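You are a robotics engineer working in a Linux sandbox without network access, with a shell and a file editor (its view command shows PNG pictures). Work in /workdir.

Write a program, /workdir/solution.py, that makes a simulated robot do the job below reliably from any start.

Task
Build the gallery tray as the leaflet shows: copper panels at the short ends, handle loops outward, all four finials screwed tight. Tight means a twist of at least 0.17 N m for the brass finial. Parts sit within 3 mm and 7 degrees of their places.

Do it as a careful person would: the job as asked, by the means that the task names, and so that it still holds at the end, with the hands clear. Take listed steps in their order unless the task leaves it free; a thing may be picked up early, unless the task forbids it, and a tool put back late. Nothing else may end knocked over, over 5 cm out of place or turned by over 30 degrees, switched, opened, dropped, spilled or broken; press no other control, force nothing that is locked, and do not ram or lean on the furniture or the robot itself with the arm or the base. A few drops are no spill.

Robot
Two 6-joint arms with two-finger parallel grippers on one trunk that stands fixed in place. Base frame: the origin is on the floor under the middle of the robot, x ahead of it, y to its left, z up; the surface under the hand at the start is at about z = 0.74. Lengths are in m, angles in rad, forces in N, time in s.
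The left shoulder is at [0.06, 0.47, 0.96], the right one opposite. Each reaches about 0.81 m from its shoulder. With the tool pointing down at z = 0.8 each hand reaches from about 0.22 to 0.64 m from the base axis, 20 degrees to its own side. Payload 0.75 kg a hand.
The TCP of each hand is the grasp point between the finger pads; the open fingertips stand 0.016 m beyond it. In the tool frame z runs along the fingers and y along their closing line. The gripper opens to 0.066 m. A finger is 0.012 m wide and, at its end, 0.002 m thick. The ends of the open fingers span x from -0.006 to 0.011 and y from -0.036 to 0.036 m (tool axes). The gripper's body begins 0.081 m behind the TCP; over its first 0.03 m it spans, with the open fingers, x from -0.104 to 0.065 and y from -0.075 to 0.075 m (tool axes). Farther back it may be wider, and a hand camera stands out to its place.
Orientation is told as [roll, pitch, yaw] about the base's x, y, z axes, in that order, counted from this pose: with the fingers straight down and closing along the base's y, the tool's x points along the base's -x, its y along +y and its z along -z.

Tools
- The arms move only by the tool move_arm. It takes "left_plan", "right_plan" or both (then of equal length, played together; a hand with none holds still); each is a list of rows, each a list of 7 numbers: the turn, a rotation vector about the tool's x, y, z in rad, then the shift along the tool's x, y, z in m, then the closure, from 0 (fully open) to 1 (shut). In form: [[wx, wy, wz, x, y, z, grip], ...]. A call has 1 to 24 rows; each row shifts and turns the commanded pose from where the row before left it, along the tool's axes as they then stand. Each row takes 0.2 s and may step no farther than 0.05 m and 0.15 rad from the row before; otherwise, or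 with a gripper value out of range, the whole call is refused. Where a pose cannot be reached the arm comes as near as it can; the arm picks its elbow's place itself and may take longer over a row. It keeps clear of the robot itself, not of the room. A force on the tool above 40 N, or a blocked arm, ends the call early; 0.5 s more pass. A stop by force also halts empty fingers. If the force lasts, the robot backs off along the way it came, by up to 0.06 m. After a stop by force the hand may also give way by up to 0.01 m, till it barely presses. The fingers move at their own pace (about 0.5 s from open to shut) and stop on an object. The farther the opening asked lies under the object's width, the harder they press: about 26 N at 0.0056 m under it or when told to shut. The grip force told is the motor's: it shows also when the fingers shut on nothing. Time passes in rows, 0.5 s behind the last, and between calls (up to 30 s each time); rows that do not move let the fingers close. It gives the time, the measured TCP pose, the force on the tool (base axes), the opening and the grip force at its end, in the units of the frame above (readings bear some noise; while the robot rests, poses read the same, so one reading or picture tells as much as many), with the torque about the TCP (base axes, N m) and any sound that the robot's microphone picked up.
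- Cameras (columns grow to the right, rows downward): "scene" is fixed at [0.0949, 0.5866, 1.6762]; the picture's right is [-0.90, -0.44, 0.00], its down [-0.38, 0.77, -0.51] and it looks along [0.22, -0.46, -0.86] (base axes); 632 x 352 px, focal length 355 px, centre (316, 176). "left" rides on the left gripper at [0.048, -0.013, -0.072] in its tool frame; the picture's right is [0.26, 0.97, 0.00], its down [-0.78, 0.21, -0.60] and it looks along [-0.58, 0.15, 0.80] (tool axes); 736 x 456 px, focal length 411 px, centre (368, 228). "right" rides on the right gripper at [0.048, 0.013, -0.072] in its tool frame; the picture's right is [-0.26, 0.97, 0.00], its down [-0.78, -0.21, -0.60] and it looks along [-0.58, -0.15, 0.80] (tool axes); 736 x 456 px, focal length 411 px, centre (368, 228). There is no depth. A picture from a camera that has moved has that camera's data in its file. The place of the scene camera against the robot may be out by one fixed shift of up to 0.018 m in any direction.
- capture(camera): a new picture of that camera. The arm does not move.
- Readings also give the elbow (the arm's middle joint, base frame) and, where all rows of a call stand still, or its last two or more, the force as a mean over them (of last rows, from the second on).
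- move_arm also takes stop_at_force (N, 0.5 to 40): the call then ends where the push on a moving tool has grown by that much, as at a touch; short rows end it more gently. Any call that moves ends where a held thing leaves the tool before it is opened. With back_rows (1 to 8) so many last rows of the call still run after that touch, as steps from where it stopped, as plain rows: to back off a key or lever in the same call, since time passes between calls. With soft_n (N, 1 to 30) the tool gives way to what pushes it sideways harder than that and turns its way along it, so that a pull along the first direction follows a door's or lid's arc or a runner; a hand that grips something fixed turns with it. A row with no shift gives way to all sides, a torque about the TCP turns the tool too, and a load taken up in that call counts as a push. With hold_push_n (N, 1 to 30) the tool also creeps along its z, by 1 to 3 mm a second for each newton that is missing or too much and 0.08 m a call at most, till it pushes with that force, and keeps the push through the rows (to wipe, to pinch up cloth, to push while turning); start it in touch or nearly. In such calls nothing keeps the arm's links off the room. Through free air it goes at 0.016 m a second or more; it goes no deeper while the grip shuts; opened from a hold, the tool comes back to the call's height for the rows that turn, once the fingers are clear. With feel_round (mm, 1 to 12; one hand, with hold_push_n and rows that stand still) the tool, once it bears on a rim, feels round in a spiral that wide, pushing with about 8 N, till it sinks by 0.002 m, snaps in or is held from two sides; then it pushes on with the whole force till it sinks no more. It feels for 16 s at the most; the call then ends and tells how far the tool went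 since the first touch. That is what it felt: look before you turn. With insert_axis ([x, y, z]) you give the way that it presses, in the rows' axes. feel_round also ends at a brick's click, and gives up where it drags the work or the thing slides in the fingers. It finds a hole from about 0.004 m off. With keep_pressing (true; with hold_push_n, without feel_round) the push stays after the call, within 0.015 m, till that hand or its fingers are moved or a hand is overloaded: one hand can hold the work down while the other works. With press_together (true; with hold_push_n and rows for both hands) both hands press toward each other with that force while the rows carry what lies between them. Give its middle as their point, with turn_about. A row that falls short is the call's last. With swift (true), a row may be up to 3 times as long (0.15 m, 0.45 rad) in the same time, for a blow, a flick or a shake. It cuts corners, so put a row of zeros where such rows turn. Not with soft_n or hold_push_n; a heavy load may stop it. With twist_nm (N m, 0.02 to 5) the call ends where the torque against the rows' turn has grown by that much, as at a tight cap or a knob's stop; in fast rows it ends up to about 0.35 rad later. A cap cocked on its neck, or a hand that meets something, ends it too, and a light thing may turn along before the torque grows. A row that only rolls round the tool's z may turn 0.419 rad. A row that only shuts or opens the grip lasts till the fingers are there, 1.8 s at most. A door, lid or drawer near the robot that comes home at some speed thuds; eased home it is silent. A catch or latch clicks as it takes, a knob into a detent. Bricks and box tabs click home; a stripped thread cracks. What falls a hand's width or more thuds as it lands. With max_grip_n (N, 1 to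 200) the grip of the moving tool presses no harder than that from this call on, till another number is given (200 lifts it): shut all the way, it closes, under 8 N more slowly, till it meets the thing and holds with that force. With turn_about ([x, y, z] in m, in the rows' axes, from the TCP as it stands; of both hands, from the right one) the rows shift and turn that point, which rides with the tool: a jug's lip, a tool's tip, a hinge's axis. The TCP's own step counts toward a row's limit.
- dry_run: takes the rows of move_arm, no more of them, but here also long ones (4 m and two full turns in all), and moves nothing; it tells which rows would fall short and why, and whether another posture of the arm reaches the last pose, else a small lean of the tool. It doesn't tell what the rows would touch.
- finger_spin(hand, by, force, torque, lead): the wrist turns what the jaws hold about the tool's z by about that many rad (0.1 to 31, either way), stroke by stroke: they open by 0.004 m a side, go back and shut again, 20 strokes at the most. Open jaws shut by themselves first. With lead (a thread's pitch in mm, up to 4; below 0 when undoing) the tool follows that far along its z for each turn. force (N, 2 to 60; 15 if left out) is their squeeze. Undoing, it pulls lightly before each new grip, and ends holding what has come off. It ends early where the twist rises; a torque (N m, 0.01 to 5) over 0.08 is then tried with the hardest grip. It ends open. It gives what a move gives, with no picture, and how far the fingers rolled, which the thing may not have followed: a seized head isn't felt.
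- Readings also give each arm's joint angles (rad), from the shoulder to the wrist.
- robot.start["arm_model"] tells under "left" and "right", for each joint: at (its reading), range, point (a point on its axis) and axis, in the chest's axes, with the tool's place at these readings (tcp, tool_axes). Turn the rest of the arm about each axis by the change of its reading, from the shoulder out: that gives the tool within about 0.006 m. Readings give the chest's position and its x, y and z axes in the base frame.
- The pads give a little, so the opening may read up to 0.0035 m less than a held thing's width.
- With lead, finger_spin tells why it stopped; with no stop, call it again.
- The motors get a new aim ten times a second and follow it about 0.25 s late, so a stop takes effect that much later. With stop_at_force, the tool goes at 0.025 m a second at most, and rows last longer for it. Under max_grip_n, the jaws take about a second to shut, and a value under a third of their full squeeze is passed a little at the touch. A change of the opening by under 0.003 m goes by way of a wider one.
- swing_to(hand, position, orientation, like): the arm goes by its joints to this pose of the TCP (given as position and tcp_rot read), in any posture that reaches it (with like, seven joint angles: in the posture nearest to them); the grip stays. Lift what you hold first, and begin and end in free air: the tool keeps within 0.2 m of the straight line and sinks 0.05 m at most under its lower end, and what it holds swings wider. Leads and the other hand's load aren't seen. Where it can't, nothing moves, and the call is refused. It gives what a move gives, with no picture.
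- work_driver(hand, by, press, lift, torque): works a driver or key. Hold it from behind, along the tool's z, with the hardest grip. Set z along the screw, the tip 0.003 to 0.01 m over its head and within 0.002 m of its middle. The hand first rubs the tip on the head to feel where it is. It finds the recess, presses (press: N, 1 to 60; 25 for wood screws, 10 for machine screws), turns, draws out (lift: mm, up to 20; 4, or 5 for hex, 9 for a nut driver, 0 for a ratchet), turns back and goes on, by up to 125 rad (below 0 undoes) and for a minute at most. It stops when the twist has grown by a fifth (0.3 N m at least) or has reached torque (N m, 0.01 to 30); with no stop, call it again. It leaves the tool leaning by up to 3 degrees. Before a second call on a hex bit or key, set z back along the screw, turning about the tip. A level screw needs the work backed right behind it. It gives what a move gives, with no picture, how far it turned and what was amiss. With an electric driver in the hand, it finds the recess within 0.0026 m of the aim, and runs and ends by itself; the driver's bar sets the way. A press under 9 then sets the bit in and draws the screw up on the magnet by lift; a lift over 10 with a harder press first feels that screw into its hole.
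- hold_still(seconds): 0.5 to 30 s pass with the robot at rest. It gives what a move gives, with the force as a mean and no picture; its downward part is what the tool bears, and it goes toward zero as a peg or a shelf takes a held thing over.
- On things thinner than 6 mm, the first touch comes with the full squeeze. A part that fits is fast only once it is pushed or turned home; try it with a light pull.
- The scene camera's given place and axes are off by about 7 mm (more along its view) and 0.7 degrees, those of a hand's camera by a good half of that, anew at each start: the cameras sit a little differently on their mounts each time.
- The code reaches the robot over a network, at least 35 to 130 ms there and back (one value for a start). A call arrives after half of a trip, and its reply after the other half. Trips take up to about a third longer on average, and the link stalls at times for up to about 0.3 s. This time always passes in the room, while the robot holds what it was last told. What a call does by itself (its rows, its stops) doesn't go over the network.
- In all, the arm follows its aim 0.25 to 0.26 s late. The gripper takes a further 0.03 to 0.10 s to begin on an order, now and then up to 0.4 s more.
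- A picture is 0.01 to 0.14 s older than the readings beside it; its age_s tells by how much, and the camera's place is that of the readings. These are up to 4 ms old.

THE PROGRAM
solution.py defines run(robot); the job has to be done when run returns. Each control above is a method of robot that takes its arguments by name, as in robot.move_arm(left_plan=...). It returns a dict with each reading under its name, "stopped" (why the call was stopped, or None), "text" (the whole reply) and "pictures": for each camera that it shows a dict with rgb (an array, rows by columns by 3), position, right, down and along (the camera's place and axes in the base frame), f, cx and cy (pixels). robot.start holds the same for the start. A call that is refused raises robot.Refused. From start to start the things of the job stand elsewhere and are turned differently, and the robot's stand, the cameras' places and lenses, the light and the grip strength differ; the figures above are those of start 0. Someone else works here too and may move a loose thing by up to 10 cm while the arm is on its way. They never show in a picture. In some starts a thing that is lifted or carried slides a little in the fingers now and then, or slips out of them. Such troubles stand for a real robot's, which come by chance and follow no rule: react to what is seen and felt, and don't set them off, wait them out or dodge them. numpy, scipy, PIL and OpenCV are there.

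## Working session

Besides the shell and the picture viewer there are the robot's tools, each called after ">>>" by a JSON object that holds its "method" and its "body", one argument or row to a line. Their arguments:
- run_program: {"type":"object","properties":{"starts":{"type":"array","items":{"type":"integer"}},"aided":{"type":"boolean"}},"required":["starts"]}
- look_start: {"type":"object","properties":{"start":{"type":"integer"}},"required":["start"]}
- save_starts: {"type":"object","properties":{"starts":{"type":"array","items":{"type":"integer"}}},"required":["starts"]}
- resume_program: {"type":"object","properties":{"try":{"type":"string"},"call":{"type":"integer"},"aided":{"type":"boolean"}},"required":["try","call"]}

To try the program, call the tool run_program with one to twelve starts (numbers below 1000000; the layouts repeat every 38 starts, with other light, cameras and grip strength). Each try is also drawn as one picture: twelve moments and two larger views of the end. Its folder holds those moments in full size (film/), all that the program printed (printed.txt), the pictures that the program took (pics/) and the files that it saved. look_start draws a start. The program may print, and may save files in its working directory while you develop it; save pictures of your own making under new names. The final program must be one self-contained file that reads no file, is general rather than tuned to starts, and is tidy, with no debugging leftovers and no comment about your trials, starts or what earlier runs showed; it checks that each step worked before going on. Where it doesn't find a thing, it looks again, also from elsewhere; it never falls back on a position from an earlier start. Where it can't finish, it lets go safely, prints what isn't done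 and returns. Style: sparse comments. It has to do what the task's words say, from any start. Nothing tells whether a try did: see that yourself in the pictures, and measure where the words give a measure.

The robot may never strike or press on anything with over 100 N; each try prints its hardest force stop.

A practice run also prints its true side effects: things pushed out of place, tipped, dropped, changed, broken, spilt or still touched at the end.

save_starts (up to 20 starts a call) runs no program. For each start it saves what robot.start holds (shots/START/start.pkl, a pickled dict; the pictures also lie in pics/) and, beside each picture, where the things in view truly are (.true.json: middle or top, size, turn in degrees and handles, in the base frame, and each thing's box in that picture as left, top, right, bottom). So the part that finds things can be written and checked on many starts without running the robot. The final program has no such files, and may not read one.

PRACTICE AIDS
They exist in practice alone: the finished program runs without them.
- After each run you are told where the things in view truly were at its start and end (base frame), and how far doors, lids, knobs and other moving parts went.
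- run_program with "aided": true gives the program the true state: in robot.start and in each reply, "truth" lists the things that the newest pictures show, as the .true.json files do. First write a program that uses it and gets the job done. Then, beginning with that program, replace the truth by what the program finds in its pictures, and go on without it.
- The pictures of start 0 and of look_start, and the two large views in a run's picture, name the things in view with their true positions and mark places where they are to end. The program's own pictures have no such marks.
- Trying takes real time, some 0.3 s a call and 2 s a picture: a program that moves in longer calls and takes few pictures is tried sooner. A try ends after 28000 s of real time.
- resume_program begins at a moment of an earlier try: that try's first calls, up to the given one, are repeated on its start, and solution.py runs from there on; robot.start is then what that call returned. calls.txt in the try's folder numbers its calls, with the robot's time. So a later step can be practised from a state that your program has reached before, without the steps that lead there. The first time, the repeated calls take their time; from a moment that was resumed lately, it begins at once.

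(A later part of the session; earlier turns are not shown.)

```bash
cd /workdir && cat src/45_scene.py src/50_plan.py
```

```text
# ---------------------------------------------------------------- what stands where

def slot(x, y, z, yaw=0):
    return flat(x * MM, y * MM, z * MM, yaw * DEG)


# The places in the tray's frame, in the leaflet's order.
SLOTS = {POST: [slot(x, y, 0) for x, y in STUDS],
         BRASS: [slot(x, y, 0) for x in (-62.5, 62.5) for y in (-62.5, 62.5)],
         COPPER: [slot(x, 0, 0, 90) for x in (-125, 125)],
         RAIL: [slot(0, y, 40) for y in (-62.5, 62.5)],
         HANDLE: [slot(125 * s, 0, 40, -90 * s) for s in (1, -1)],
         FINIAL: [slot(x, y, 53) for x, y in STUDS if x]}
IN_RACK = shift(z=TABLE + 0.012)
LYING = pose(rot_x(PI / 2), (0, 0, 0.0015))
RESTS = {POST: [shift(), pose(rot_y(PI / 2), (0, 0, 0.01))], BRASS: [shift(), LYING], COPPER: [shift(), LYING], RAIL: [shift()],
         HANDLE: [shift()], FINIAL: [shift(), pose(rot_y(PI / 2), (0, 0, 0.012))]}
PLATFORM = [box(300, 700, 0, 836, -120), box(100, 100, 0, 870, 65, 470), box(100, 100, 0, 870, 65, -470)]
TRAY_RIM = [side for s in (1, -1) for side in (box(147, 3, -10, 0, y=83 * s), box(3, 84, -10, 0, x=146 * s))]
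TABLE_TOP = box(1000, 1000, 0, TABLE / MM)


def leaflet_box(T, width=210):
    return T @ pose(rot_y(30 * DEG)) @ shift(0.1, 0, 0.15), np.array([100, width, 150]) * MM


def find_leaflet(pics, tray):
    """The middle of the leaflet's lower edge: behind it the pictures show paper, before it none."""
    cell, half, middle = 0.005, np.array([0.2, 0.55]), tray[:2, 3] + [0.3, 0]
    paper, seen = (sum(pic.from_above((pic.clear & (pic.colours["paper"] | all_)).astype(np.float32),
                                      shift(*middle, TABLE), half, cell) for pic in pics) for all_ in (False, True))
    share = (paper - 0.4 * seen) / (seen + 0.3)
    cells, found = grid(range(-260, 261, 5), range(-260, 261, 5), [0])[:, [1, 0, 2]], []
    for yaw in np.arange(-40, 41, 2) * DEG:
        x, y, _ = (cells @ rot_z(yaw)).T.reshape(3, 105, 105)
        stamp = (np.abs(x) < 0.025) * (np.abs(y) < 0.245) * np.where((x > 0) & (np.abs(y) < 0.21), 1.0, -1.0)
        _, score, _, where = cv2.minMaxLoc(cv2.filter2D(share, -1, stamp, borderType=cv2.BORDER_CONSTANT))
        found.append((score / np.abs(stamp).sum(), flat(*(middle - half + np.array(where) * cell), TABLE, yaw)))
    score, T = max(found, key=lambda f: f[0])
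    return T if score > 0.17 else None


def clearance(points, radii, boxes):
    """The smallest gap between some balls and some boxes, up to 3 cm."""
    if not boxes:
        return 0.03
    middle = (points.max(0) + points.min(0)) / 2
    local, half = in_boxes(middle[None], boxes)
    near = norm(np.maximum(np.abs(local) - half, 0), axis=2)[:, 0] < (norm(points - middle, axis=1) + radii).max() + 0.03
    if not near.any():
        return 0.03
    local, half = in_boxes(points, list(itertools.compress(boxes, near)))
    return min(0.03, (norm(np.maximum(np.abs(local) - half, 0), axis=2) - radii).min())


def support(pics, things):
    """How well all pictures agree that these things, each a shape and a pose, are there."""
    scores, weights = np.zeros(len(things)), np.full(len(things), 0.3)
    for pic, (i, (shape, T)) in itertools.product(pics, enumerate(things)):
        marks = shape.marks_at(T)
        seen = pic.shows(apply(T, marks)).mean() ** 2 * min(1, 0.3 / apart(pic.camera, T)) ** 2
        if seen > 0.1:
            colour = colour_scores(pic, T[None], shape, marks)[0]
            scores[i] += seen * colour * (colour + edge_scores(pic, T[None], shape.sharp_edges, 1.5)[0])
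            weights[i] += seen
    return scores / weights


class Part:
    def __init__(self, shape, T):
        self.shape, self.pose, self.slot, self.tight = shape, T, None, False

    @property
    def middle(self):
        return apply(self.pose, self.shape.middle)


class Scene:
    def __init__(self, tray):
        self.tray, self.parts, self.rack, self.leads = tray, [], [], []
        self.footing = apply(tray, TRAY.corners)
        self.leaflet = leaflet_box(shift(tray[0, 3] + 0.18, 0, TABLE), 700)

    def boxes(self, *without):
        parts = [b for part in self.parts if part not in without for b in part.shape.solid(part.pose)]
        return [self.leaflet] + self.rack + parts + (TRAY not in without) * TRAY.solid(self.tray)

    def screens(self):
        return PLATFORM + [self.leaflet]

    def loose(self, *shapes):
        return [part for part in self.parts if part.shape in shapes and part.slot is None]

    def missing(self, shape):
        return len(SLOTS[shape]) - sum(part.shape is shape for part in self.parts)

    def lose(self, part):
        """Strikes off a part; where it was is a lead for the search."""
        if part in self.parts:
            self.parts.remove(part)
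            self.leads.append(part.middle)

    def open_slots(self, shape):
        return [S for S in SLOTS[shape] if not any(part.slot is S for part in self.parts)]

    def slack_finials(self):
        return [part for part in self.parts if part.shape is FINIAL and part.slot is not None and not part.tight]

    def work_left(self, shape):
        return len(self.open_slots(shape)) + len(self.slack_finials()) * (shape is FINIAL)

    def seat_of(self, shape, T):
        """The open slot that a part at T sits in, if any. A finial may still stand on top of its thread."""
        for S, turn in itertools.product(self.open_slots(shape), shape.alike):
            off = inv(self.tray @ S) @ T @ turn
            miss = apply(off, shape.middle) - shape.middle
            if shape is FINIAL:
                miss[2] -= np.clip(miss[2], 0, 0.008)
            if norm(miss) < 0.0035 and angle(off, np.eye(3)) < (0.4 if shape is FINIAL else 0.003 / shape.half[0]):
                return S
        return None

    def neighbours(self, part, T, reach):
        """The other loose parts that are within reach of the part at T."""
        outline = apply(T, part.shape.edges[:, :3])
        return [other for other in self.loose(*SLOTS)
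                if other is not part and clearance(outline, 0, other.shape.solid(other.pose)) < reach]

    def over_tray(self, points):
        return (np.abs(apply(inv(self.tray), points)[..., :2]) < TRAY.half[:2]).all(-1)

    def on_table(self, points):
        """Whether the points lie among the places where things have stood."""
        hull = cv2.convexHull((self.footing[:, :2] / MM).astype(np.float32))
        return all(cv2.pointPolygonTest(hull, (p[:2] / MM).tolist(), True) > -10 for p in points)

    def riders(self):
        return [part for part in self.parts if self.over_tray(part.middle)]

    def anchored(self, T):
        """A function that gives the pose T; if that is over the tray, it moves along with it."""
        seat, on_tray = inv(self.tray) @ T, self.over_tray(T[:3, 3])
        return lambda: self.tray @ seat if on_tray else T

    def move_tray(self, T):
        for part in self.riders():
            part.pose = T @ inv(self.tray) @ part.pose
        self.tray = T

    def gather(self, pics, sightings):
        """Adds the missing parts from sightings (shape, fit), the best borne out first."""
        things = [(shape, fit.pose) for shape, fit in sightings]
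        scores = support(pics, things) + [fit.match * fit.seen / 2 for _, fit in sightings]
        for score, (shape, T) in sorted(zip(scores, things), key=lambda rated: -rated[0]):
            inside = apply(T, np.vstack([shape.marks, shape.edges[::4, :3]]))
            if score > 0.7 and self.missing(shape) and clearance(inside, 0, self.boxes(TRAY)[len(self.rack) + 1:]) > 0.001:
                self.parts.append(Part(shape, T))
                self.footing = np.vstack([self.footing, apply(T, shape.corners)])
                self.parts[-1].score = score  # DEV

    def sight(self, pic, shape):
        """The parts of a shape that a picture shows laid out ready."""
        def allowed(middles):
            return ~self.over_tray(middles) & ~pic.hidden(middles, [self.leaflet])

        rest = IN_RACK if shape in PANELS else shift(z=TABLE)
        return [(shape, fit) for fit in detect(pic, shape, self.hint(pic, shape) > 0.45, rest, self.boxes(), allowed)]

    def rests(self, shape):
        """For each side that a part can rest on, its poses on the table, the tray and the rack."""
        on_rack = [0.012 if shape in PANELS and T[2, 2] > 0.9 else 0.022 for T in RESTS[shape]]
        return [[shift(z=TABLE + z) @ T for z in (0, FLOOR, rack)] for T, rack in zip(RESTS[shape], on_rack)]

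    def hint(self, pic, shape):
        """1 where the picture shows the shape's colour and nothing known explains it, 0.4 where it cannot tell."""
        fittings = TRAY.solid(self.tray)[1:] + [(self.tray @ B, half) for B, half in TRAY_RIM]
        known = [self.leaflet] + fittings * (shape.colour == "brass")
        alike, other = ([b for part in self.parts if (part.shape.colour == shape.colour) == same
                         for b in part.shape.solid(part.pose)] for same in (True, False))
        unsure = pic.covered(known + alike) | ~pic.clear
        shown = 1 - 0.5 * pic.colours["glare"] * (shape.colour != "steel")
        return np.where(pic.patches(shape.colour) & ~unsure, shown, 0.4 * (unsure | pic.covered(other))).astype(np.float32)

    def can_rest(self, shape, T):
        """Whether a part at T would touch something without being inside it."""
        boxes, outline = self.boxes() + [TABLE_TOP], apply(T, np.vstack([shape.corners, shape.edges[:, :3]]))
        return self.seat_of(shape, T) is not None or (
            clearance(apply(T, [shape.middle]) + 0.003 * Z, 0, boxes) > 0.0015 and clearance(outline, 0, boxes) < 0.005)

    def best_guess(self, shape, pics):
        """The best fit to the pictures of a part that is not yet known, however it lies; or None."""
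        hints = {pic: self.hint(pic, shape) for pic in pics}
        fits = [find_tumbled(shape, rests, leaning, hints, self.boxes())
                for rests in self.rests(shape) for leaning in (False, True)]
        return max([fit for fit in fits if fit and self.can_rest(shape, fit.pose)], key=lambda fit: fit.worth, default=None)

    def recover(self, pics):
        """Adds the missing parts that pictures of one spot from several sides show."""
        for shape in SLOTS:
            while self.missing(shape) and (fit := self.best_guess(shape, pics)) and fit.worth > 45:
                part = Part(shape, fit.pose)
                part.slot = self.seat_of(shape, fit.pose)
                if part.slot is not None:
                    part.pose = self.tray @ part.slot
                self.parts.append(part)
                log('    found', shape.name, fit.worth, fit.match, apply(fit.pose, shape.middle) * 1e3, np.abs(fit.pose[2, :3]) * 10, 'SEATED' * (part.slot is not None))

    def find_rack(self):
        poses = [part.pose for part in self.loose(*PANELS)]
        for T in poses[:1]:
            x, y, _ = apply(inv(T), [P[:3, 3] for P in poses]).T / MM
            B, half = box(36, np.ptp(y) / 2 + 20, -12, 10, x.mean(), y.mean())
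            self.rack = [(T @ B, half)]


# ---------------------------------------------------------------- planning

TRAVEL_HEIGHT = TABLE + 0.105
DETOUR = 3.0


@cache
def hand_balls(side, *gaps):
    """Balls that fill the hand at these openings, in the tool frame: centres and radii."""
    finger = [(x, 15.5, z, 12) for x in (-2, 12) for z in (-38, -52, -66)]
    for u, v in itertools.product(np.linspace(0, 1, 10) ** 1.3, np.linspace(0, 1, 5)):
        tip, root = np.array([8 - 9.5 * v, 1, 15.7, 1.1]), np.array([8 - 33 * v, 11.5 + 3 * v, -29 - 11 * v, 9.5])
        finger.append(tip + u * (root - tip))
    body = [(x, y, -87, 16) for x in (-26, -10, 6) for y in np.linspace(-62, 62, 7)]
    body += [(x, 0, -118, 27) for x in (-95, -65, -35)] + [(0, 0, z, 45) for z in (-140, -190)]
    body += [(53, -15 * side, -80, 12), (40, -15 * side, -100, 12)]
    fingers = [(np.array(finger) + [0, gap / 2 / MM, 0, 0]) * [1, s, 1, 1] for s in (1, -1) for gap in gaps]
    balls = np.vstack(fingers + [body]) * MM
    return balls[:, :3], balls[:, 3]


class Grasp:
    """A hold across the y of a frame in the part: at x along it, with the fingertips down to the height tip."""

    def __init__(self, width, spare, tip, x, tilt, frame=np.eye(4), cost=0):
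        c, s = np.cos(tilt * DEG), abs(np.sin(tilt * DEG))
        pads = tool(np.array([x, 0, tip + 5.25 * s + 4 * c]) * MM, 0, tilt * DEG)
        self.pose = frame @ pads @ shift(-0.00325 * min(1, 0.4 + 3 * s), 0, -0.0125)
        self.width, self.opening, self.edgewise = width * MM, (width + 2 * spare) * MM, frame is PANEL_FACE
        self.x, self.tilt, self.cost = x, tilt, cost + (x / 40) ** 2 / 2

    def passes_to(self, other):
        return self.edgewise and not other.edgewise and abs(self.x - other.x) >= 50 and other.x * other.tilt <= 0


def grasps(width, spare, tip, offsets, tilts, **options):
    """Grasps at all these offsets and tilts, and their mirror images."""
    ways = {(s * x, s * tilt) for x in offsets for tilt in tilts for s in (1, -1)}
    return [Grasp(width, spare, tip, x, tilt, **options) for x, tilt in sorted(ways)]


PANEL_FACE, POST_FACE = (pose(rot_x(PI / 2), (0, *shape.half[1:])) for shape in (BRASS, POST))
GRASPS = {POST: grasps(20, 8, 20, [0], (0, 10, 20, 30, 38, 45)),
          BRASS: grasps(3, 9, 19, range(-30, 31, 15), (0, 10, 20, 30, 38, 45)),
          RAIL: grasps(22, 7, 1.5, range(-100, 101, 20), (0, 15, 30, 45)),
          HANDLE: [grasp for yaw in (0, PI) for grasp in
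                   grasps(24, 6, 4, (-15, 0, 15), (0, 10, 20, 30, 40), frame=flat(0, 0, 0, yaw))],
          FINIAL: grasps(23, 7, 3.5, [0], (0, 15, 30, 45, 55))}
# For parts that have toppled or lie in a tight spot.
RARE_GRASPS = {POST: grasps(20, 8, 20, [0], (55, 70, 90)) + grasps(20, 4, 29, (-7, 0, 7), (0, 20, 45, 65, 90), cost=1)
               + grasps(40, 5, 5, [0], (0, 30), frame=POST_FACE, cost=1),
               BRASS: grasps(3, 4, 31, range(-48, 49, 16), (0, 20, 40), cost=1)
               + grasps(39, 5, 0, (-20, -35), (0, 15, 30), frame=PANEL_FACE, cost=1)
               + grasps(39, 7, -6, (-20, -35), (0, 15, 30), frame=PANEL_FACE),
               RAIL: grasps(22, 3, 3, range(-100, 101, 25), (0, 30), cost=1),
               HANDLE: grasps(24, 3, 7, range(-50, 51, 25), (0, 30), cost=1),
               FINIAL: grasps(23, 3, 3.5, [0], (0, 20, 45, 70, 90), cost=1)}
GRASPS[COPPER], RARE_GRASPS[COPPER] = GRASPS[BRASS], RARE_GRASPS[BRASS]


def hover(T, drop=0.02):
    """The pose over T at which a thing that hangs down by drop passes over everything."""
    return shift(z=max(0.02, TRAVEL_HEIGHT + drop - T[2, 3])) @ T


def pose_cost(arm, T, gaps, boxes, margin=0):
    """How awkward a pose of the hand is; infinite if it is out of reach or too close to something."""
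    if not arm.reaches(T, margin / 2):
        return np.inf
    (centres, radii), q = hand_balls(arm.side, *gaps), arm.motors(T)
    balls, radii = apply(T, centres) + 0.003 * Z, radii + margin  # lifted, as the fingertips may touch down
    room = clearance(balls, radii, boxes)
    if min(room, (balls[:, 2] - radii).min() - TABLE) < 0.002:
        return np.inf
    own = clearance(apply(forward(arm.shoulder, q), centres), radii, PLATFORM)
    if min(own, clearance(balls, radii - 0.01, PLATFORM)) < 0.002:
        return np.inf
    cramped = sum(max(0, 1 - gap / 0.01) ** 2 for gap in (room, own))
    strain = max(0, (arm.stretch(T) - 0.55) / 0.03) ** 2 + max(0, (q[1] - 1.14) / 0.04) ** 2
    failures = sum(apart(T, S) < 0.02 and angle(T, S) < 0.25 for S in arm.setbacks)
    return 3 * cramped + strain + 0.3 * q[3] ** 2 + (q[5] / 3) ** 4 + 0.05 / q[4] ** 2 + 2 * DETOUR * failures


def free_cost(arm, T, boxes):
    return pose_cost(arm, T, [OPEN], boxes, 0.01)


def view_of(arms, point, scene, distance=0.28, size=0.02, near=None, avoid=()):
    """An arm and a pose from which its camera looks down on the square round a point; or None.

    The hand is turned like near if that is given, and looks from another side than in the pictures to avoid.
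    """
    options, best, boxes = [], (np.inf, None), scene.boxes()
    for arm, turn, tilt, farther in itertools.product(arms, range(-150, 151, 30), range(-30, 41, 10), (0, 0.06)):
        heading = np.arctan2(*(point - arm.shoulder)[1::-1]) if near is None else yaw_of(near) + PI
        T = view_pose(arm, point, distance + farther, heading + turn * DEG, tilt * DEG, row=130)
        alike = sum(max(0, 0.7 - apart(T @ arm.eye, pic.camera) / distance) for pic in avoid)
        options.append((abs(tilt) / 10 + abs(turn) / 40 + 20 * farther + 10 * alike, arm, T))
    for cost, arm, T in sorted(options, key=first):
        if cost < best[0] and T[2, 3] > TRAVEL_HEIGHT + 0.02:
            hidden = View(arm, arm.motors(T)).hidden(point + size * SQUARE, scene.screens())
            best = min(best, (cost + free_cost(arm, T, boxes) + 12 * hidden.mean(), (arm, T)), key=first)
    return best[1]


def meeting(giver, taker, grasp, boxes):
    """The giver's pose for a hand-over, and the like pose of the panel in which the taker gets it."""
    options = []
    for S, tilt, turn in itertools.product(giver.part.shape.alike, *[range(-45, 46, 15)] * 2):
        T = tool((0.34, 0, 0.92), roll=-giver.side * PI / 4) @ pose(rot_y(tilt * DEG) @ rot_z(turn * DEG))
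        P = T @ giver.hold @ S
        if (giver.hold @ S)[0, 0] < 0 and P[2, 2] > 0.3:
            taking = sum(free_cost(taker, P @ shift(z=z) @ grasp.pose, boxes) for z in (0, 0.1)) / 2
            options.append((free_cost(giver, T, boxes) + taking + (tilt ** 2 + turn ** 2) / 2000, T, S))
    cost, T, S = min(options, key=first)
    if cost == np.inf:
        raise Failed("the hands cannot meet")
    return T, S


class Place:
    """A pose for a part, with the cost of each arm and grasp there, and the cost of going on from there."""

    def __init__(self, T, costs, slot=None, onward=0):
        self.pose, self.costs, self.turns, self.slot, self.onward = T, costs.min(2), costs.argmin(2), slot, onward


Move = namedtuple("Move", "cost part arm grasp turn place slot")
Slide = namedtuple("Slide", "cost part arm touch step")


class Planner:
    """Finds the ways in which some grasps get parts of one shape to their slots."""

    def __init__(self, scene, arms, shape, rare=False):
        self.scene, self.arms, self.shape, self.rare = scene, arms, shape, rare
        self.grasps = GRASPS[shape] + RARE_GRASPS[shape] * rare
        self.swaps = np.array([[DETOUR if a.passes_to(b) else np.inf for b in self.grasps] for a in self.grasps])
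        self.no_way = np.full((len(arms), len(self.grasps), len(shape.alike)), np.inf)

    def place(self, T, boxes, slot=None, onward=0):
        shape, costs = self.shape, self.no_way.copy()
        low = shape.heights(T)[0]
        for (j, grasp), (k, S) in itertools.product(enumerate(self.grasps), enumerate(shape.alike)):
            H = T @ S @ grasp.pose
            if H[2, 2] > -0.55 or abs(H[2, 1]) > 0.8 or slot is not None and shape is FINIAL and grasp.tilt:
                continue
            tilt = np.arccos(min(1, -H[2, 2])) / DEG
            cost = grasp.cost + (tilt / 35) ** 2 / 2 + (tilt / 32) ** 4 * (slot is not None and shape is POST)
            for i, arm in enumerate(self.arms):
                if arm.reaches(hover(H, H[2, 3] - low)):
                    costs[i, j, k] = cost + pose_cost(arm, H, (grasp.width, grasp.opening), boxes)
        return Place(T, costs, slot, onward)

    def source(self, part):
        for i, arm in enumerate(self.arms):
            if arm.part is part:
                costs, j = self.no_way.copy(), self.grasps.index(arm.grasp)
                costs[i, j], costs[1 - i, :, 0] = np.inf if arm.grasp.edgewise else 0, self.swaps[j]
                return Place(part.pose, costs)
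        return self.place(part.pose, self.scene.boxes(part))

    def move(self, part, source, targets):
        total = source.costs + [target.costs + target.onward for target in targets]
        n, i, j = np.unravel_index(total.argmin(), total.shape)
        target, alike = targets[n], self.shape.alike
        return Move(total.min(), part, self.arms[i], self.grasps[j], alike[source.turns[i, j]],
                    self.scene.anchored(target.pose @ alike[target.turns[i, j]]), target.slot)

    def free_poses(self, part, rest, turns, count):
        """Poses in which a part can be set down to be taken anew, the handiest for both arms first."""
        scene, shape = self.scene, self.shape
        spots = [(norm(p[:2] - [0.3, 0]) + RANDOM.uniform(0, 0.12), p, turn)
                 for p in grid(range(220, 621, 15), range(-300, 301, 30), [0]) for turn in turns]
        found, boxes = [], scene.boxes(part) + PLATFORM
        for cost, p, turn in sorted(spots, key=first):
            raised = scene.over_tray(p) and shape not in PANELS
            T = flat(*p[:2], TABLE + FLOOR * raised, yaw_of(scene.tray) + turn * DEG) @ rest
            room = clearance(apply(shift(z=0.02 * raised) @ T, shape.edges[::3, :3]), 0, boxes)
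            corners = apply(T, shape.corners)
            if room > 0.008 and (scene.over_tray(corners).all() if raised else scene.on_table(corners)):
                found.append((cost - 3 * room, T))
                if len(found) > 5 * count:
                    break
        return [T for _, T in sorted(found, key=first)[:count]]

    def halfway_poses(self, part):
        """Each with what a stop there costs."""
        scene, shape = self.scene, self.shape
        if shape in PANELS:
            grooves = [scene.tray @ S for S in [slot(0, 0, 0, 90)] + scene.open_slots(shape)]
            on_edge = self.free_poses(part, shift(), range(0, 180, 30), 8) if self.rare else []
            return ([(T, DETOUR) for T in grooves if not scene.neighbours(part, T, 0.01)]
                    + [(T, 2 * DETOUR) for T in on_edge])
        turns = {FINIAL: [0], POST: (0, 30, 60), RAIL: (0, 15, -15), HANDLE: range(0, 360, 30)}[shape]
        poses = self.free_poses(part, shift(), turns, 40)
        if abs(part.pose[2, 2]) < 0.9:
            poses += [T for rest in RESTS[shape][1:] for T in self.free_poses(part, rest, range(0, 360, 30), 30)]
        return [(T, DETOUR) for T in poses]

    def route(self, part, source, goal):
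        """The first move on the best way to the goal, with stops and a hand-over where they help."""
        boxes = self.scene.boxes(part)
        stops = [(self.place(T, boxes, onward=np.inf), cost) for T, cost in self.halfway_poses(part)]
        places = [goal] + [stop for stop, _ in stops]
        for _ in range(3):
            onward = np.min([place.costs + place.onward for place in places], 0)
            for stop, cost in stops:
                stop.onward = cost + (stop.costs + onward).min()
        in_the_air = Place(part.pose, (onward[::-1, None] + self.swaps).min(2, keepdims=True))
        return self.move(part, source, places + [in_the_air])

    def move_aside(self, part):
        """The move that gets a part out of another's way."""
        scene = self.scene
        stops = [self.place(T, scene.boxes(part), onward=cost + 1.5 * DETOUR) for T, cost in self.halfway_poses(part)
                 if apart(T, part.pose) > 0.08 and scene.seat_of(self.shape, T) is None]
        return self.move(part, self.source(part), stops + [Place(part.pose, self.no_way)])

    def touch_cost(self, arm, T, boxes):
        return pose_cost(arm, T, [0], boxes) if arm.reaches(hover(T)) else np.inf

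    def best_draw(self, rail, goal):
        """The slide, with the fingertips in one of its holes, that makes a rail handiest."""
        scene, boxes = self.scene, self.scene.boxes(rail)
        touches = [(arm, hole, tool(rail.middle + rail.pose[:3, 0] * hole + RAIL.half[2] * Z, yaw * DEG, tilt * DEG)
                    @ shift(*-FINGER[0][0])) for arm, hole, yaw, tilt in
                   itertools.product(self.arms, (-0.125, 0, 0.125), range(0, 360, 15), (25, 35, 45))]
        touches = [(arm, hole, T) for arm, hole, T in touches if self.touch_cost(arm, T, boxes) < np.inf]
        outline, best = apply(rail.pose, RAIL.edges[::4, :3]), Slide(np.inf, rail, None, None, None)
        for step in grid(range(-90, 91, 15), range(-120, 121, 40), [0]):
            if step.any() and scene.on_table(apply(rail.pose, RAIL.corners * 0.7) + step) and all(
                    clearance(outline + u * step, 0, boxes) > 0.013 * u for u in (0.25, 0.5, 0.75, 1)):
                cost = self.move(rail, self.place(shift(*step) @ rail.pose, boxes), [goal]).cost + DETOUR + 10 * norm(step)
                along, across, _ = step @ rail.pose[:3, :3]
                for arm, hole, T in touches:
                    if cost < best.cost and (not hole or along * np.sign(hole) > 4 * abs(across)):
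                        effort = sum(self.touch_cost(arm, P, boxes) for P in (T, shift(*step) @ T))
                        effort += 0.5 * T[:3, 2] @ step / norm(step)
                        touch = inv(rail.pose) @ shift(z=-0.007) @ T
                        best = min(best, Slide(cost + effort, rail, arm, touch, step), key=first)
        return best

    def best_push(self, part):
        """The push with the shut fingertips that best gets a part out of a tight spot."""
        scene, boxes, best = self.scene, self.scene.boxes(part), Slide(np.inf, part, None, None, None)
        outline = apply(part.pose, self.shape.sharp_edges[:, :3])
        for heading in np.arange(0, 2 * PI, PI / 8) + yaw_of(level_frame(self.shape, part.pose)):
            step, (along, across, up) = rot_z(heading) @ X * 0.04, ((outline - part.middle) @ rot_z(heading)).T
            rear = outline[np.argmin(along + np.abs(across) + 0.3 * np.abs(up))]
            room = sum(min(0.01, clearance(outline + 0.004 * Z + u * step, 0, boxes + PLATFORM)) for u in (0.3, 0.5, 0.8))
            after = self.place(shift(*0.8 * step) @ part.pose, boxes).costs.min()
            cost = min(after, 12) + 400 * (0.03 - room) + 20 * (not scene.on_table([part.middle + step]))
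            for arm, turn, tilt, (back, low) in itertools.product(self.arms, range(0, 360, 45), (-30, 0, 30),
                                                                  ((0.2, -0.0015), (0.3, -0.0015), (0.2, 0.004))):
                if cost < best.cost:
                    T = tool(rear - back * step + low * Z, heading + turn * DEG, tilt * DEG) @ shift(-0.003, 0, -0.0165)
                    effort = self.touch_cost(arm, T, scene.boxes()) + self.touch_cost(arm, shift(*step) @ T, boxes)
                    effort += 500 * max(0, low) + abs(tilt) / 60 + RANDOM.random()
                    best = min(best, Slide(cost + effort, part, arm, inv(part.pose) @ T, step), key=first)
        return best

    def next_move(self, parts, slots):
        """The best move for one of these parts: straight to a slot if that is easy, or else on the way there."""
        scene = self.scene
        sources = [self.source(part) for part in parts]
        goals = [self.place(scene.tray @ S, scene.boxes() if parts[1:] else scene.boxes(*parts), S) for S in slots]
        moves = [[self.move(part, source, [goal]) for goal in goals] for part, source in zip(parts, sources)]
        pairs = zip(*linear_sum_assignment([[min(move.cost, 100) for move in row] for row in moves]))
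        # Panels change hands in open slots, so the hardest goes first; other parts make room for each other.
        for i, j in sorted(pairs, key=lambda pair: moves[pair[0]][pair[1]].cost, reverse=self.shape in PANELS):
            best, part = moves[i][j], parts[i]
            if best.cost > DETOUR and sources[i].costs.min() < np.inf:
                best = self.route(part, sources[i], goals[j])
            if self.shape is RAIL and best.cost > 2 * DETOUR and all(arm.part is None for arm in self.arms):
                best = min(best, self.best_draw(part, goals[j]), key=first)
            if best.cost < np.inf:
                break
        return best, slots[j]
```

```bash
cd /workdir && cat src/60_job.py src/65_see.py src/80_build.py
```

```text
# ---------------------------------------------------------------- getting about and looking

def parked(arm):
    return tool((0.32, 0.48 * arm.side, 0.95))


class Workplace:
    def __init__(self, robot):
        self.robot = robot
        self.arms = [Arm(robot, "left"), Arm(robot, "right")]
        self.scene = None
        self.busy = None

    def rise(self, arm):
        """Straight up till the hand and its load are over everything, drawing in where the reach ends."""
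        T = arm.true_pose(arm.goal)
        low = arm.part.shape.heights(T @ arm.hold)[0] if arm.part else T[2, 3] - 0.02
        if low < TRAVEL_HEIGHT - 0.005:
            top = hover(T, T[2, 3] - low)
            while arm.stretch(top) > REACH:
                top = shift(*0.01 * (arm.shoulder - top[:3, 3])[:2]) @ top
            arm.follow(arm.line(blend(T, top, 0.4), 0.01) + arm.line(top, 0.02, blend(T, top, 0.4)))
        if not arm.in_step:
            arm.get_in_step()

    def travel(self, arm, T):
        if self.busy not in (None, arm):
            self.travel(self.busy, parked(self.busy))
        self.busy = arm
        self.rise(arm)
        A = arm.true_pose(arm.goal)
        centres, radii = hand_balls(arm.side, OPEN)
        if arm.part:
            load = apply(arm.hold, arm.part.shape.corners)
            centres, radii = np.vstack([centres, load]), np.r_[radii, np.zeros(len(load))]
        boxes = PLATFORM + (self.scene.boxes(arm.part) if self.scene else [])
        middle, ways = arm.true_pose((arm.motors(A) + arm.motors(T)) / 2), [arm.arc(A, T)]
        for inward, up in itertools.product((0, 0.15, 0.3), (0.03, 0.08)):
            via = shift(*inward * (arm.shoulder - middle[:3, 3])[:2], max(A[2, 3], T[2, 3]) - middle[2, 3] + up) @ middle
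            if arm.reaches(via):
                ways.append(arm.arc(A, via) + arm.arc(via, T))
        arm.follow(max(ways, key=lambda way: min(0.015, *[clearance(apply(P, centres), radii, boxes) for P in way])
                       - 1e-4 * len(way)))

    def look_at(self, point, arm=None, **options):
        """A picture of a point, by that arm if it can take one; or None."""
        view = arm and view_of([arm], point, self.scene, **options) or view_of(self.arms, point, self.scene, **options)
        if not view:
            return None
        arm, T = view
        self.rise(arm)
        arm.spread(0 if arm.part else OPEN)
        self.travel(arm, T)
        return arm.look()

    def calibrate(self):
        for arm in self.arms:
            arm.get_in_step(parked(arm))
        calibration, pics = Calibration(self.arms), []
        for arm in self.arms:
            for dx, dy in (0, 0), (0.04, -0.08), (0.04, 0.08), (-0.05, -0.08), (-0.05, 0.08), (0, -0.16), (0, 0.16):
                centre = calibration.tray()[:3, 3] if calibration.views else np.array([0.42, 0, TABLE])
                self.travel(arm, view_pose(arm, centre + [dx, dy, 0], 0.33, -arm.side * 70 * DEG, 20 * DEG, row=140))
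                if calibration.add(arm.look()):
                    break
            else:
                raise Failed("the tray was not found")
            for T in calibration_poses(arm, calibration.tray()[:3, 3]):
                self.travel(arm, T)
                pics.append(arm.look())
                calibration.add(pics[-1])
        log('calibrated', len(calibration.views), calibration.cost, calibration.x[36:] * 1e3, calibration.x[:6] * 1e3, calibration.x[18:24] * 1e3)
        for pic in pics:
            pic.place()
        self.scene = Scene(calibration.tray())
        self.calx = calibration.x  # DEV
        return pics

    def sweep(self, points):
        """Pictures that together show the table round all these points."""
        pics = []
        for point in points:
            square = point + 0.055 * SQUARE
            if not any(norm(pic.camera[:3, 3] - point) < 0.36 and pic.shows(square).all()
                       and not pic.hidden(square, self.scene.screens()).any() for pic in pics):
                pic = self.look_at(point, size=0.055)
                if pic:
                    pics.append(pic)
                    yield pic

    def table_points(self):
        rows = [grid((255, 380, 505, 630)[::1 - 2 * (i % 2)], [y], [20]) for i, y in enumerate(range(-540, 541, 120))]
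        return np.vstack(rows) + [0, self.scene.tray[1, 3] / 2, TABLE]

    def survey(self):
        pics = self.calibrate()
        scene = self.scene
        pics += filter(None, [self.look_at(scene.tray[:3, 3] + [0.22, y, 0], self.arms[1], distance=0.4) for y in (0.1, -0.1)])
        leaflet = find_leaflet(pics, scene.tray)
        if leaflet is not None:
            scene.leaflet = leaflet_box(leaflet)
        close = list(self.sweep(p for p in self.table_points() if not scene.over_tray(p)))
        scene.gather(pics + close, [seen for pic in close for shape in SLOTS for seen in scene.sight(pic, shape)])
        scene.find_rack()
        log('leaflet', None if leaflet is None else (leaflet[:2, 3] * 1e3, yaw_of(leaflet) / DEG), len(close), {s.name: scene.missing(s) for s in SLOTS})
        pickle.dump(dict(tray=scene.tray, leaflet=scene.leaflet, rack=scene.rack, x=self.calx, parts=[(p.shape.name, p.pose, p.score) for p in scene.parts]), open('scene.pkl', 'wb'))  # DEV


class Observer(Workplace):
    def see_tray(self, pic, near, least=20, play=1):
        """Refits the tray. True: the picture pins it down at the pose near; False: it is elsewhere; None: unclear."""
        scene, arm = self.scene, pic.arm
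        boxes = scene.boxes(arm.part) + (arm.part.shape.solid(pic.tcp @ arm.hold) if arm.part else [])
        T = flat(*scene.tray[:2, 3], TABLE + FLOOR, yaw_of(scene.tray))
        edges = facing(pic, scene.tray, TRAY.edges, boxes)
        edges = edges[~pic.at(pic.colours["white"], pic.pixels(apply(T, edges[:, :3])))]
        fit = refit(pic, T, edges, pose(T[:3, :3], [*near[:2, 3], TABLE + FLOOR]),
                    np.array([1, 1, 15 * play, 2.5 * play, 2.5 * play, 0.5]) * MM)
        log('    tray', fit.count, fit.match, fit.x * 1e3, fit.doubt * 1e3)
        if fit.surplus < least:
            return False if fit.surplus < -15 else None
        scene.move_tray(fit.pose)
        return True if fit.doubt[3:5].max() < 0.0004 else None

    def see_load(self, pic):
        """Refits the held part, which can only have slid or turned between the pads."""
        arm, shape = pic.arm, pic.arm.part.shape
        T, pads = pic.tcp @ arm.hold, pic.tcp @ shift(0.002, 0, 0.01)
        if shape in PANELS and not arm.grasp.edgewise:
            matches = [match_flowers(pic, pads @ pose(rot_y(a)) @ inv(pads) @ T, 0.06) for a in np.linspace(-0.48, 0.48, 9)]
            score, found = max([(score - 0.1 * angle(T, S) - 6 * apart(pads, S @ inv(T) @ pads), S) for score, S, _ in matches],
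                               key=first)
            seen = score > 0.225
            log('    load', score, untwist(inv(T) @ found) * 1e3)
        else:
            S = pic.tcp @ arm.first_hold
            kept = Fit({pic: facing(pic, S, shape.edges, shape.solid(S))}, S, pads, np.array([10, 18, 15, 2, 0.4, 2]) * MM)
            slid = refit(pic, T, facing(pic, T, shape.edges, shape.solid(T)), pads, np.array([10, 60, 15, 2.5, 0.4, 2]) * MM)
            fit = slid if slid.count > kept.count * (1 + 8 * slid.doubt[1]) + 1 else kept
            found, seen = fit.pose, fit.match > 0.4
            log('    load', kept.count, slid.count, fit.match, untwist(inv(pads) @ found @ inv(S) @ pads) * 1e3, slid.doubt[1] * 1e3)
        if seen:
            arm.hold = inv(pic.tcp) @ found

    def see_taken_panel(self, pic):
        """The camera grazes the panel's face, so the known height has to tell how far off its flowers are."""
        T = pic.tcp @ pic.arm.hold
        score, found, spot = match_flowers(pic, T, 0)
        ray = spot - pic.camera[:3, 3]
        log('    taken', score, untwist(inv(T) @ found) * 1e3)
        found = shift(*ray * (T - found)[2, 3] / ray[2]) @ found
        if score > 0.2 and apart(T, found) < (0.006 if score > 0.33 else 0.003):
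            pic.arm.hold = inv(pic.tcp) @ found

    def see_part(self, pic, part, play):
        fit = locate(pic, part.shape, part.pose, self.scene.boxes(part), play)
        log('    part', *((fit.count, fit.match, fit.colour, untwist(inv(part.pose) @ fit.pose) * 1e3) if fit else ['none']))
        seen = fit and (fit.match + fit.colour / 2 > 0.8 and fit.colour > 0.3 or part.shape is POST and fit.match > 0.55)
        if seen:
            part.pose = fit.pose
        return bool(seen)

    def check_part(self, part, arm, near, point, distance=0.21, play=0.004):
        """Looks for a part where it should be, if need be from a second side."""
        pics = []
        for farther in 0, 0.04:
            pic = self.look_at(point, arm, distance=distance + farther, near=near, avoid=pics)
            if pic:
                if self.scene.over_tray(part.middle):
                    self.see_tray(pic, part.pose)
                if self.see_part(pic, part, play):
                    return
                pics.append(pic)
        self.scene.lose(part)
        raise Failed(f"a {part.shape.name} is not where it should be")

    def find_tray(self, arm):
        """Looks at the whole tray, wherever it has got to."""
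        scene = self.scene
        for aside in (0, 0), (0, 0.07), (0, -0.07), (0.07, 0), (-0.07, 0):
            pic = self.look_at(scene.tray[:3, 3] + [*aside, 0], arm, distance=0.3)
            if pic:
                if self.see_tray(pic, scene.tray, 35):
                    return
                before = scene.tray
                for T in tray_guesses(pic):
                    scene.move_tray(T @ flat(0, 0, 0, PI * (angle(T, before) > PI / 2)))
                    if self.see_tray(pic, T, 70, 2):
                        return
                scene.move_tray(before)
        raise Failed("the tray is not to be seen")

    def inspect(self, point):
        """Looks at a spot from three sides, to strike off the parts that have left it and to add missing ones."""
        scene, pics, point = self.scene, [], np.r_[point[:2], TABLE + 0.02]
        log('INSPECT', point * 1e3)
        for _ in range(3):
            pics += filter(None, [self.look_at(point, distance=0.36 if scene.missing(RAIL) else 0.26, size=0.04, avoid=pics)])
        for part in scene.loose(*SLOTS):
            upright = abs(part.pose[2, 2]) > 0.99
            if norm(part.middle - point) < 0.07 and not (upright and any(self.see_part(pic, part, 0.004) for pic in pics)):
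                log('    gone', part.shape.name, part.middle * 1e3)
                scene.parts.remove(part)
        scene.recover(pics)

    def seek(self):
        """Looks for the missing parts: where they were last seen, then wherever a sweep over the table suggests one."""
        scene = self.scene
        self.find_tray(self.busy)
        visited = []
        while scene.leads:
            if any(map(scene.missing, SLOTS)):
                self.inspect(scene.leads[-1])
            visited.append(scene.leads.pop())
        points = self.table_points() + RANDOM.uniform(-0.03, 0.03) * Y
        pics = self.sweep(sorted(points, key=lambda p: sum(norm(p - point) for point in visited)))
        while any(map(scene.missing, SLOTS)) and (pic := next(pics, None)):
            for shape in filter(scene.missing, SLOTS):
                fit = scene.best_guess(shape, [pic])
                log('    guess', shape.name, *((fit.worth, apply(fit.pose, shape.middle) * 1e3) if fit else ()))
                if fit and fit.worth > 22 and all(norm((apply(fit.pose, shape.middle) - p)[:2]) > 0.025 for p in visited):
                    visited.append(apply(fit.pose, shape.middle))
                    self.inspect(visited[-1])


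# ---------------------------------------------------------------- the job

PATIENCE = 24


class Builder(Handler):
    under_way = None, None

    def shift_tray(self, least_x=0.0):
        """Slides the tray, as little as will do, to where the hands reach its corners upright; tells whether it did."""
        scene = self.scene
        boxes = scene.boxes(TRAY, *scene.riders()) + PLATFORM
        outline = apply(scene.tray, slab(147, 84.5, -9, 0, 5)[:, :3])

        def strain(step):
            corners = [tool((scene.tray @ S)[:3, 3] + step + 0.04 * Z) for S in SLOTS[FINIAL]]
            stretch = max(min(arm.stretch(T) for arm in self.arms) for T in corners)
            return max(0, stretch - 0.565) + max(0, least_x - scene.tray[0, 3] - step[0]) + 0.1 * norm(step)

        def free(a, b):
            return all(scene.on_table(apply(shift(*s) @ scene.tray, TRAY.corners[:8] * 0.8))
                       and clearance(outline + s, 0, boxes) > 0.012 for s in (a / 2, a, a + b / 2, a + b) if s.any())

        ways = [(scene.tray[:3, 1] * y, scene.tray[:3, 0] * x) for x, y, _ in grid(*[range(-120, 121, 15)] * 2, [0])]
        ways.sort(key=lambda way: strain(sum(way)) + 0.008 * sum(step.any() for step in way))
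        way = next(way for way in ways if free(*way))
        return strain(np.zeros(3)) > 0.015 and any([step.any() and self.pull_tray(step) for step in way])

    def holder(self):
        """The arm that holds a loose part, if any. A hand that has lost its part opens."""
        for arm in self.arms:
            part = arm.part
            if part and part.slot is None:
                if arm.holds():
                    return arm
                T = arm.tcp @ arm.hold  # a slip is noticed late, so the part lies back along the way
                part.pose = blend(T, part.pose, 0.06 / max(0.12, apart(T, part.pose)))
                self.scene.lose(part)
            if part:
                arm.release()
        return None

    def plan(self, shape, holder):
        scene, (part, slot) = self.scene, self.under_way

        def aside(other):
            return Planner(scene, self.arms, other.shape, True).move_aside(other)

        if holder and holder.part.shape is not shape:
            return aside(holder.part)
        if shape is FINIAL and not holder:
            self.shift_tray()
        parts, slots = scene.loose(shape), scene.open_slots(shape)
        if part in parts:
            parts, slots = [part], [S for S in slots if S is slot] or slots
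        parts = [part for part in parts if scene.over_tray(apply(part.pose, shape.corners)).any()] or parts
        usual, rare = (Planner(scene, self.arms, shape, rare) for rare in (bool(holder), True))
        move, slot = usual.next_move(parts, slots)
        if not holder and move.cost > 3 * DETOUR and self.shift_tray(0.395 * (shape is RAIL)):
            move, slot = usual.next_move(parts, slots)
        if not holder and move.cost == np.inf:
            move, slot = rare.next_move(parts, slots)
            move = min([move, *map(aside, scene.neighbours(move.part, move.part.pose, 0.02))], key=first)
        if not holder and move.cost == np.inf:
            move = min(map(rare.best_push, parts), key=first)
        self.under_way = move.part, slot
        return move

    def advance(self, shape):
        """Takes one step towards seating a part of this shape."""
        scene, holder = self.scene, self.holder()
        if scene.leads or scene.missing(shape) and not scene.loose(shape):
            self.seek()
        elif shape is FINIAL and not holder and scene.slack_finials():
            self.fasten(scene.slack_finials()[0])
        else:
            self.perform(self.plan(shape, holder), holder)

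    def perform(self, move, holder):
        log_move(self, move)
        if move.cost == np.inf:
            if holder:
                self.put_back(holder)
            self.scene.lose(move.part)
            raise Failed(f"a {move.part.shape.name} or its place is out of reach")
        if isinstance(move, Slide):
            self.slide(move)
            return
        if not holder:
            self.take(move)
        elif holder is not move.arm:
            self.hand_over(holder, move)
        if not move.grasp.edgewise:
            self.give(move.arm, move.place, move.slot)

    def build(self, shape):
        scene, patience, reason = self.scene, PATIENCE, f"a {shape.name} was not found"
        while left := scene.work_left(shape):
            if patience <= 0:
                raise Failed(reason)
            patience -= 1 if scene.loose(shape) else 4
            try:
                save_state(self)
                self.advance(shape)
            except Failed as trouble:
                log('TROUBLE', trouble)
                reason = str(trouble)
            if scene.work_left(shape) < left:
                patience = PATIENCE

    def prepare(self):
        for tries_left in 2, 1, 0:
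            try:
                self.survey()
                if any(map(self.scene.missing, SLOTS)):
                    self.seek()
                return
            except Failed:
                log('TROUBLE in the survey')
                if not tries_left:
                    raise

    def clear_hands(self):
        for arm in sorted(self.arms, key=lambda arm: arm is not self.busy):
            with suppress(Failed):
                if arm.part and arm.part.slot is None:
                    self.put_back(arm)
            with suppress(Failed):
                if arm.part:
                    arm.release()
                self.travel(arm, parked(arm))


def run(robot):
    builder = Builder(robot)
    try:
        builder.prepare()
        for shape in SLOTS:
            builder.build(shape)
    except Failed as trouble:
        left = {shape: builder.scene.work_left(shape) if builder.scene else len(SLOTS[shape]) for shape in SLOTS}
        print(f"Stopped: {trouble}. Not done:", ", ".join(f"{n} x {shape.name}" for shape, n in left.items() if n))
    finally:
        builder.clear_hands()
```

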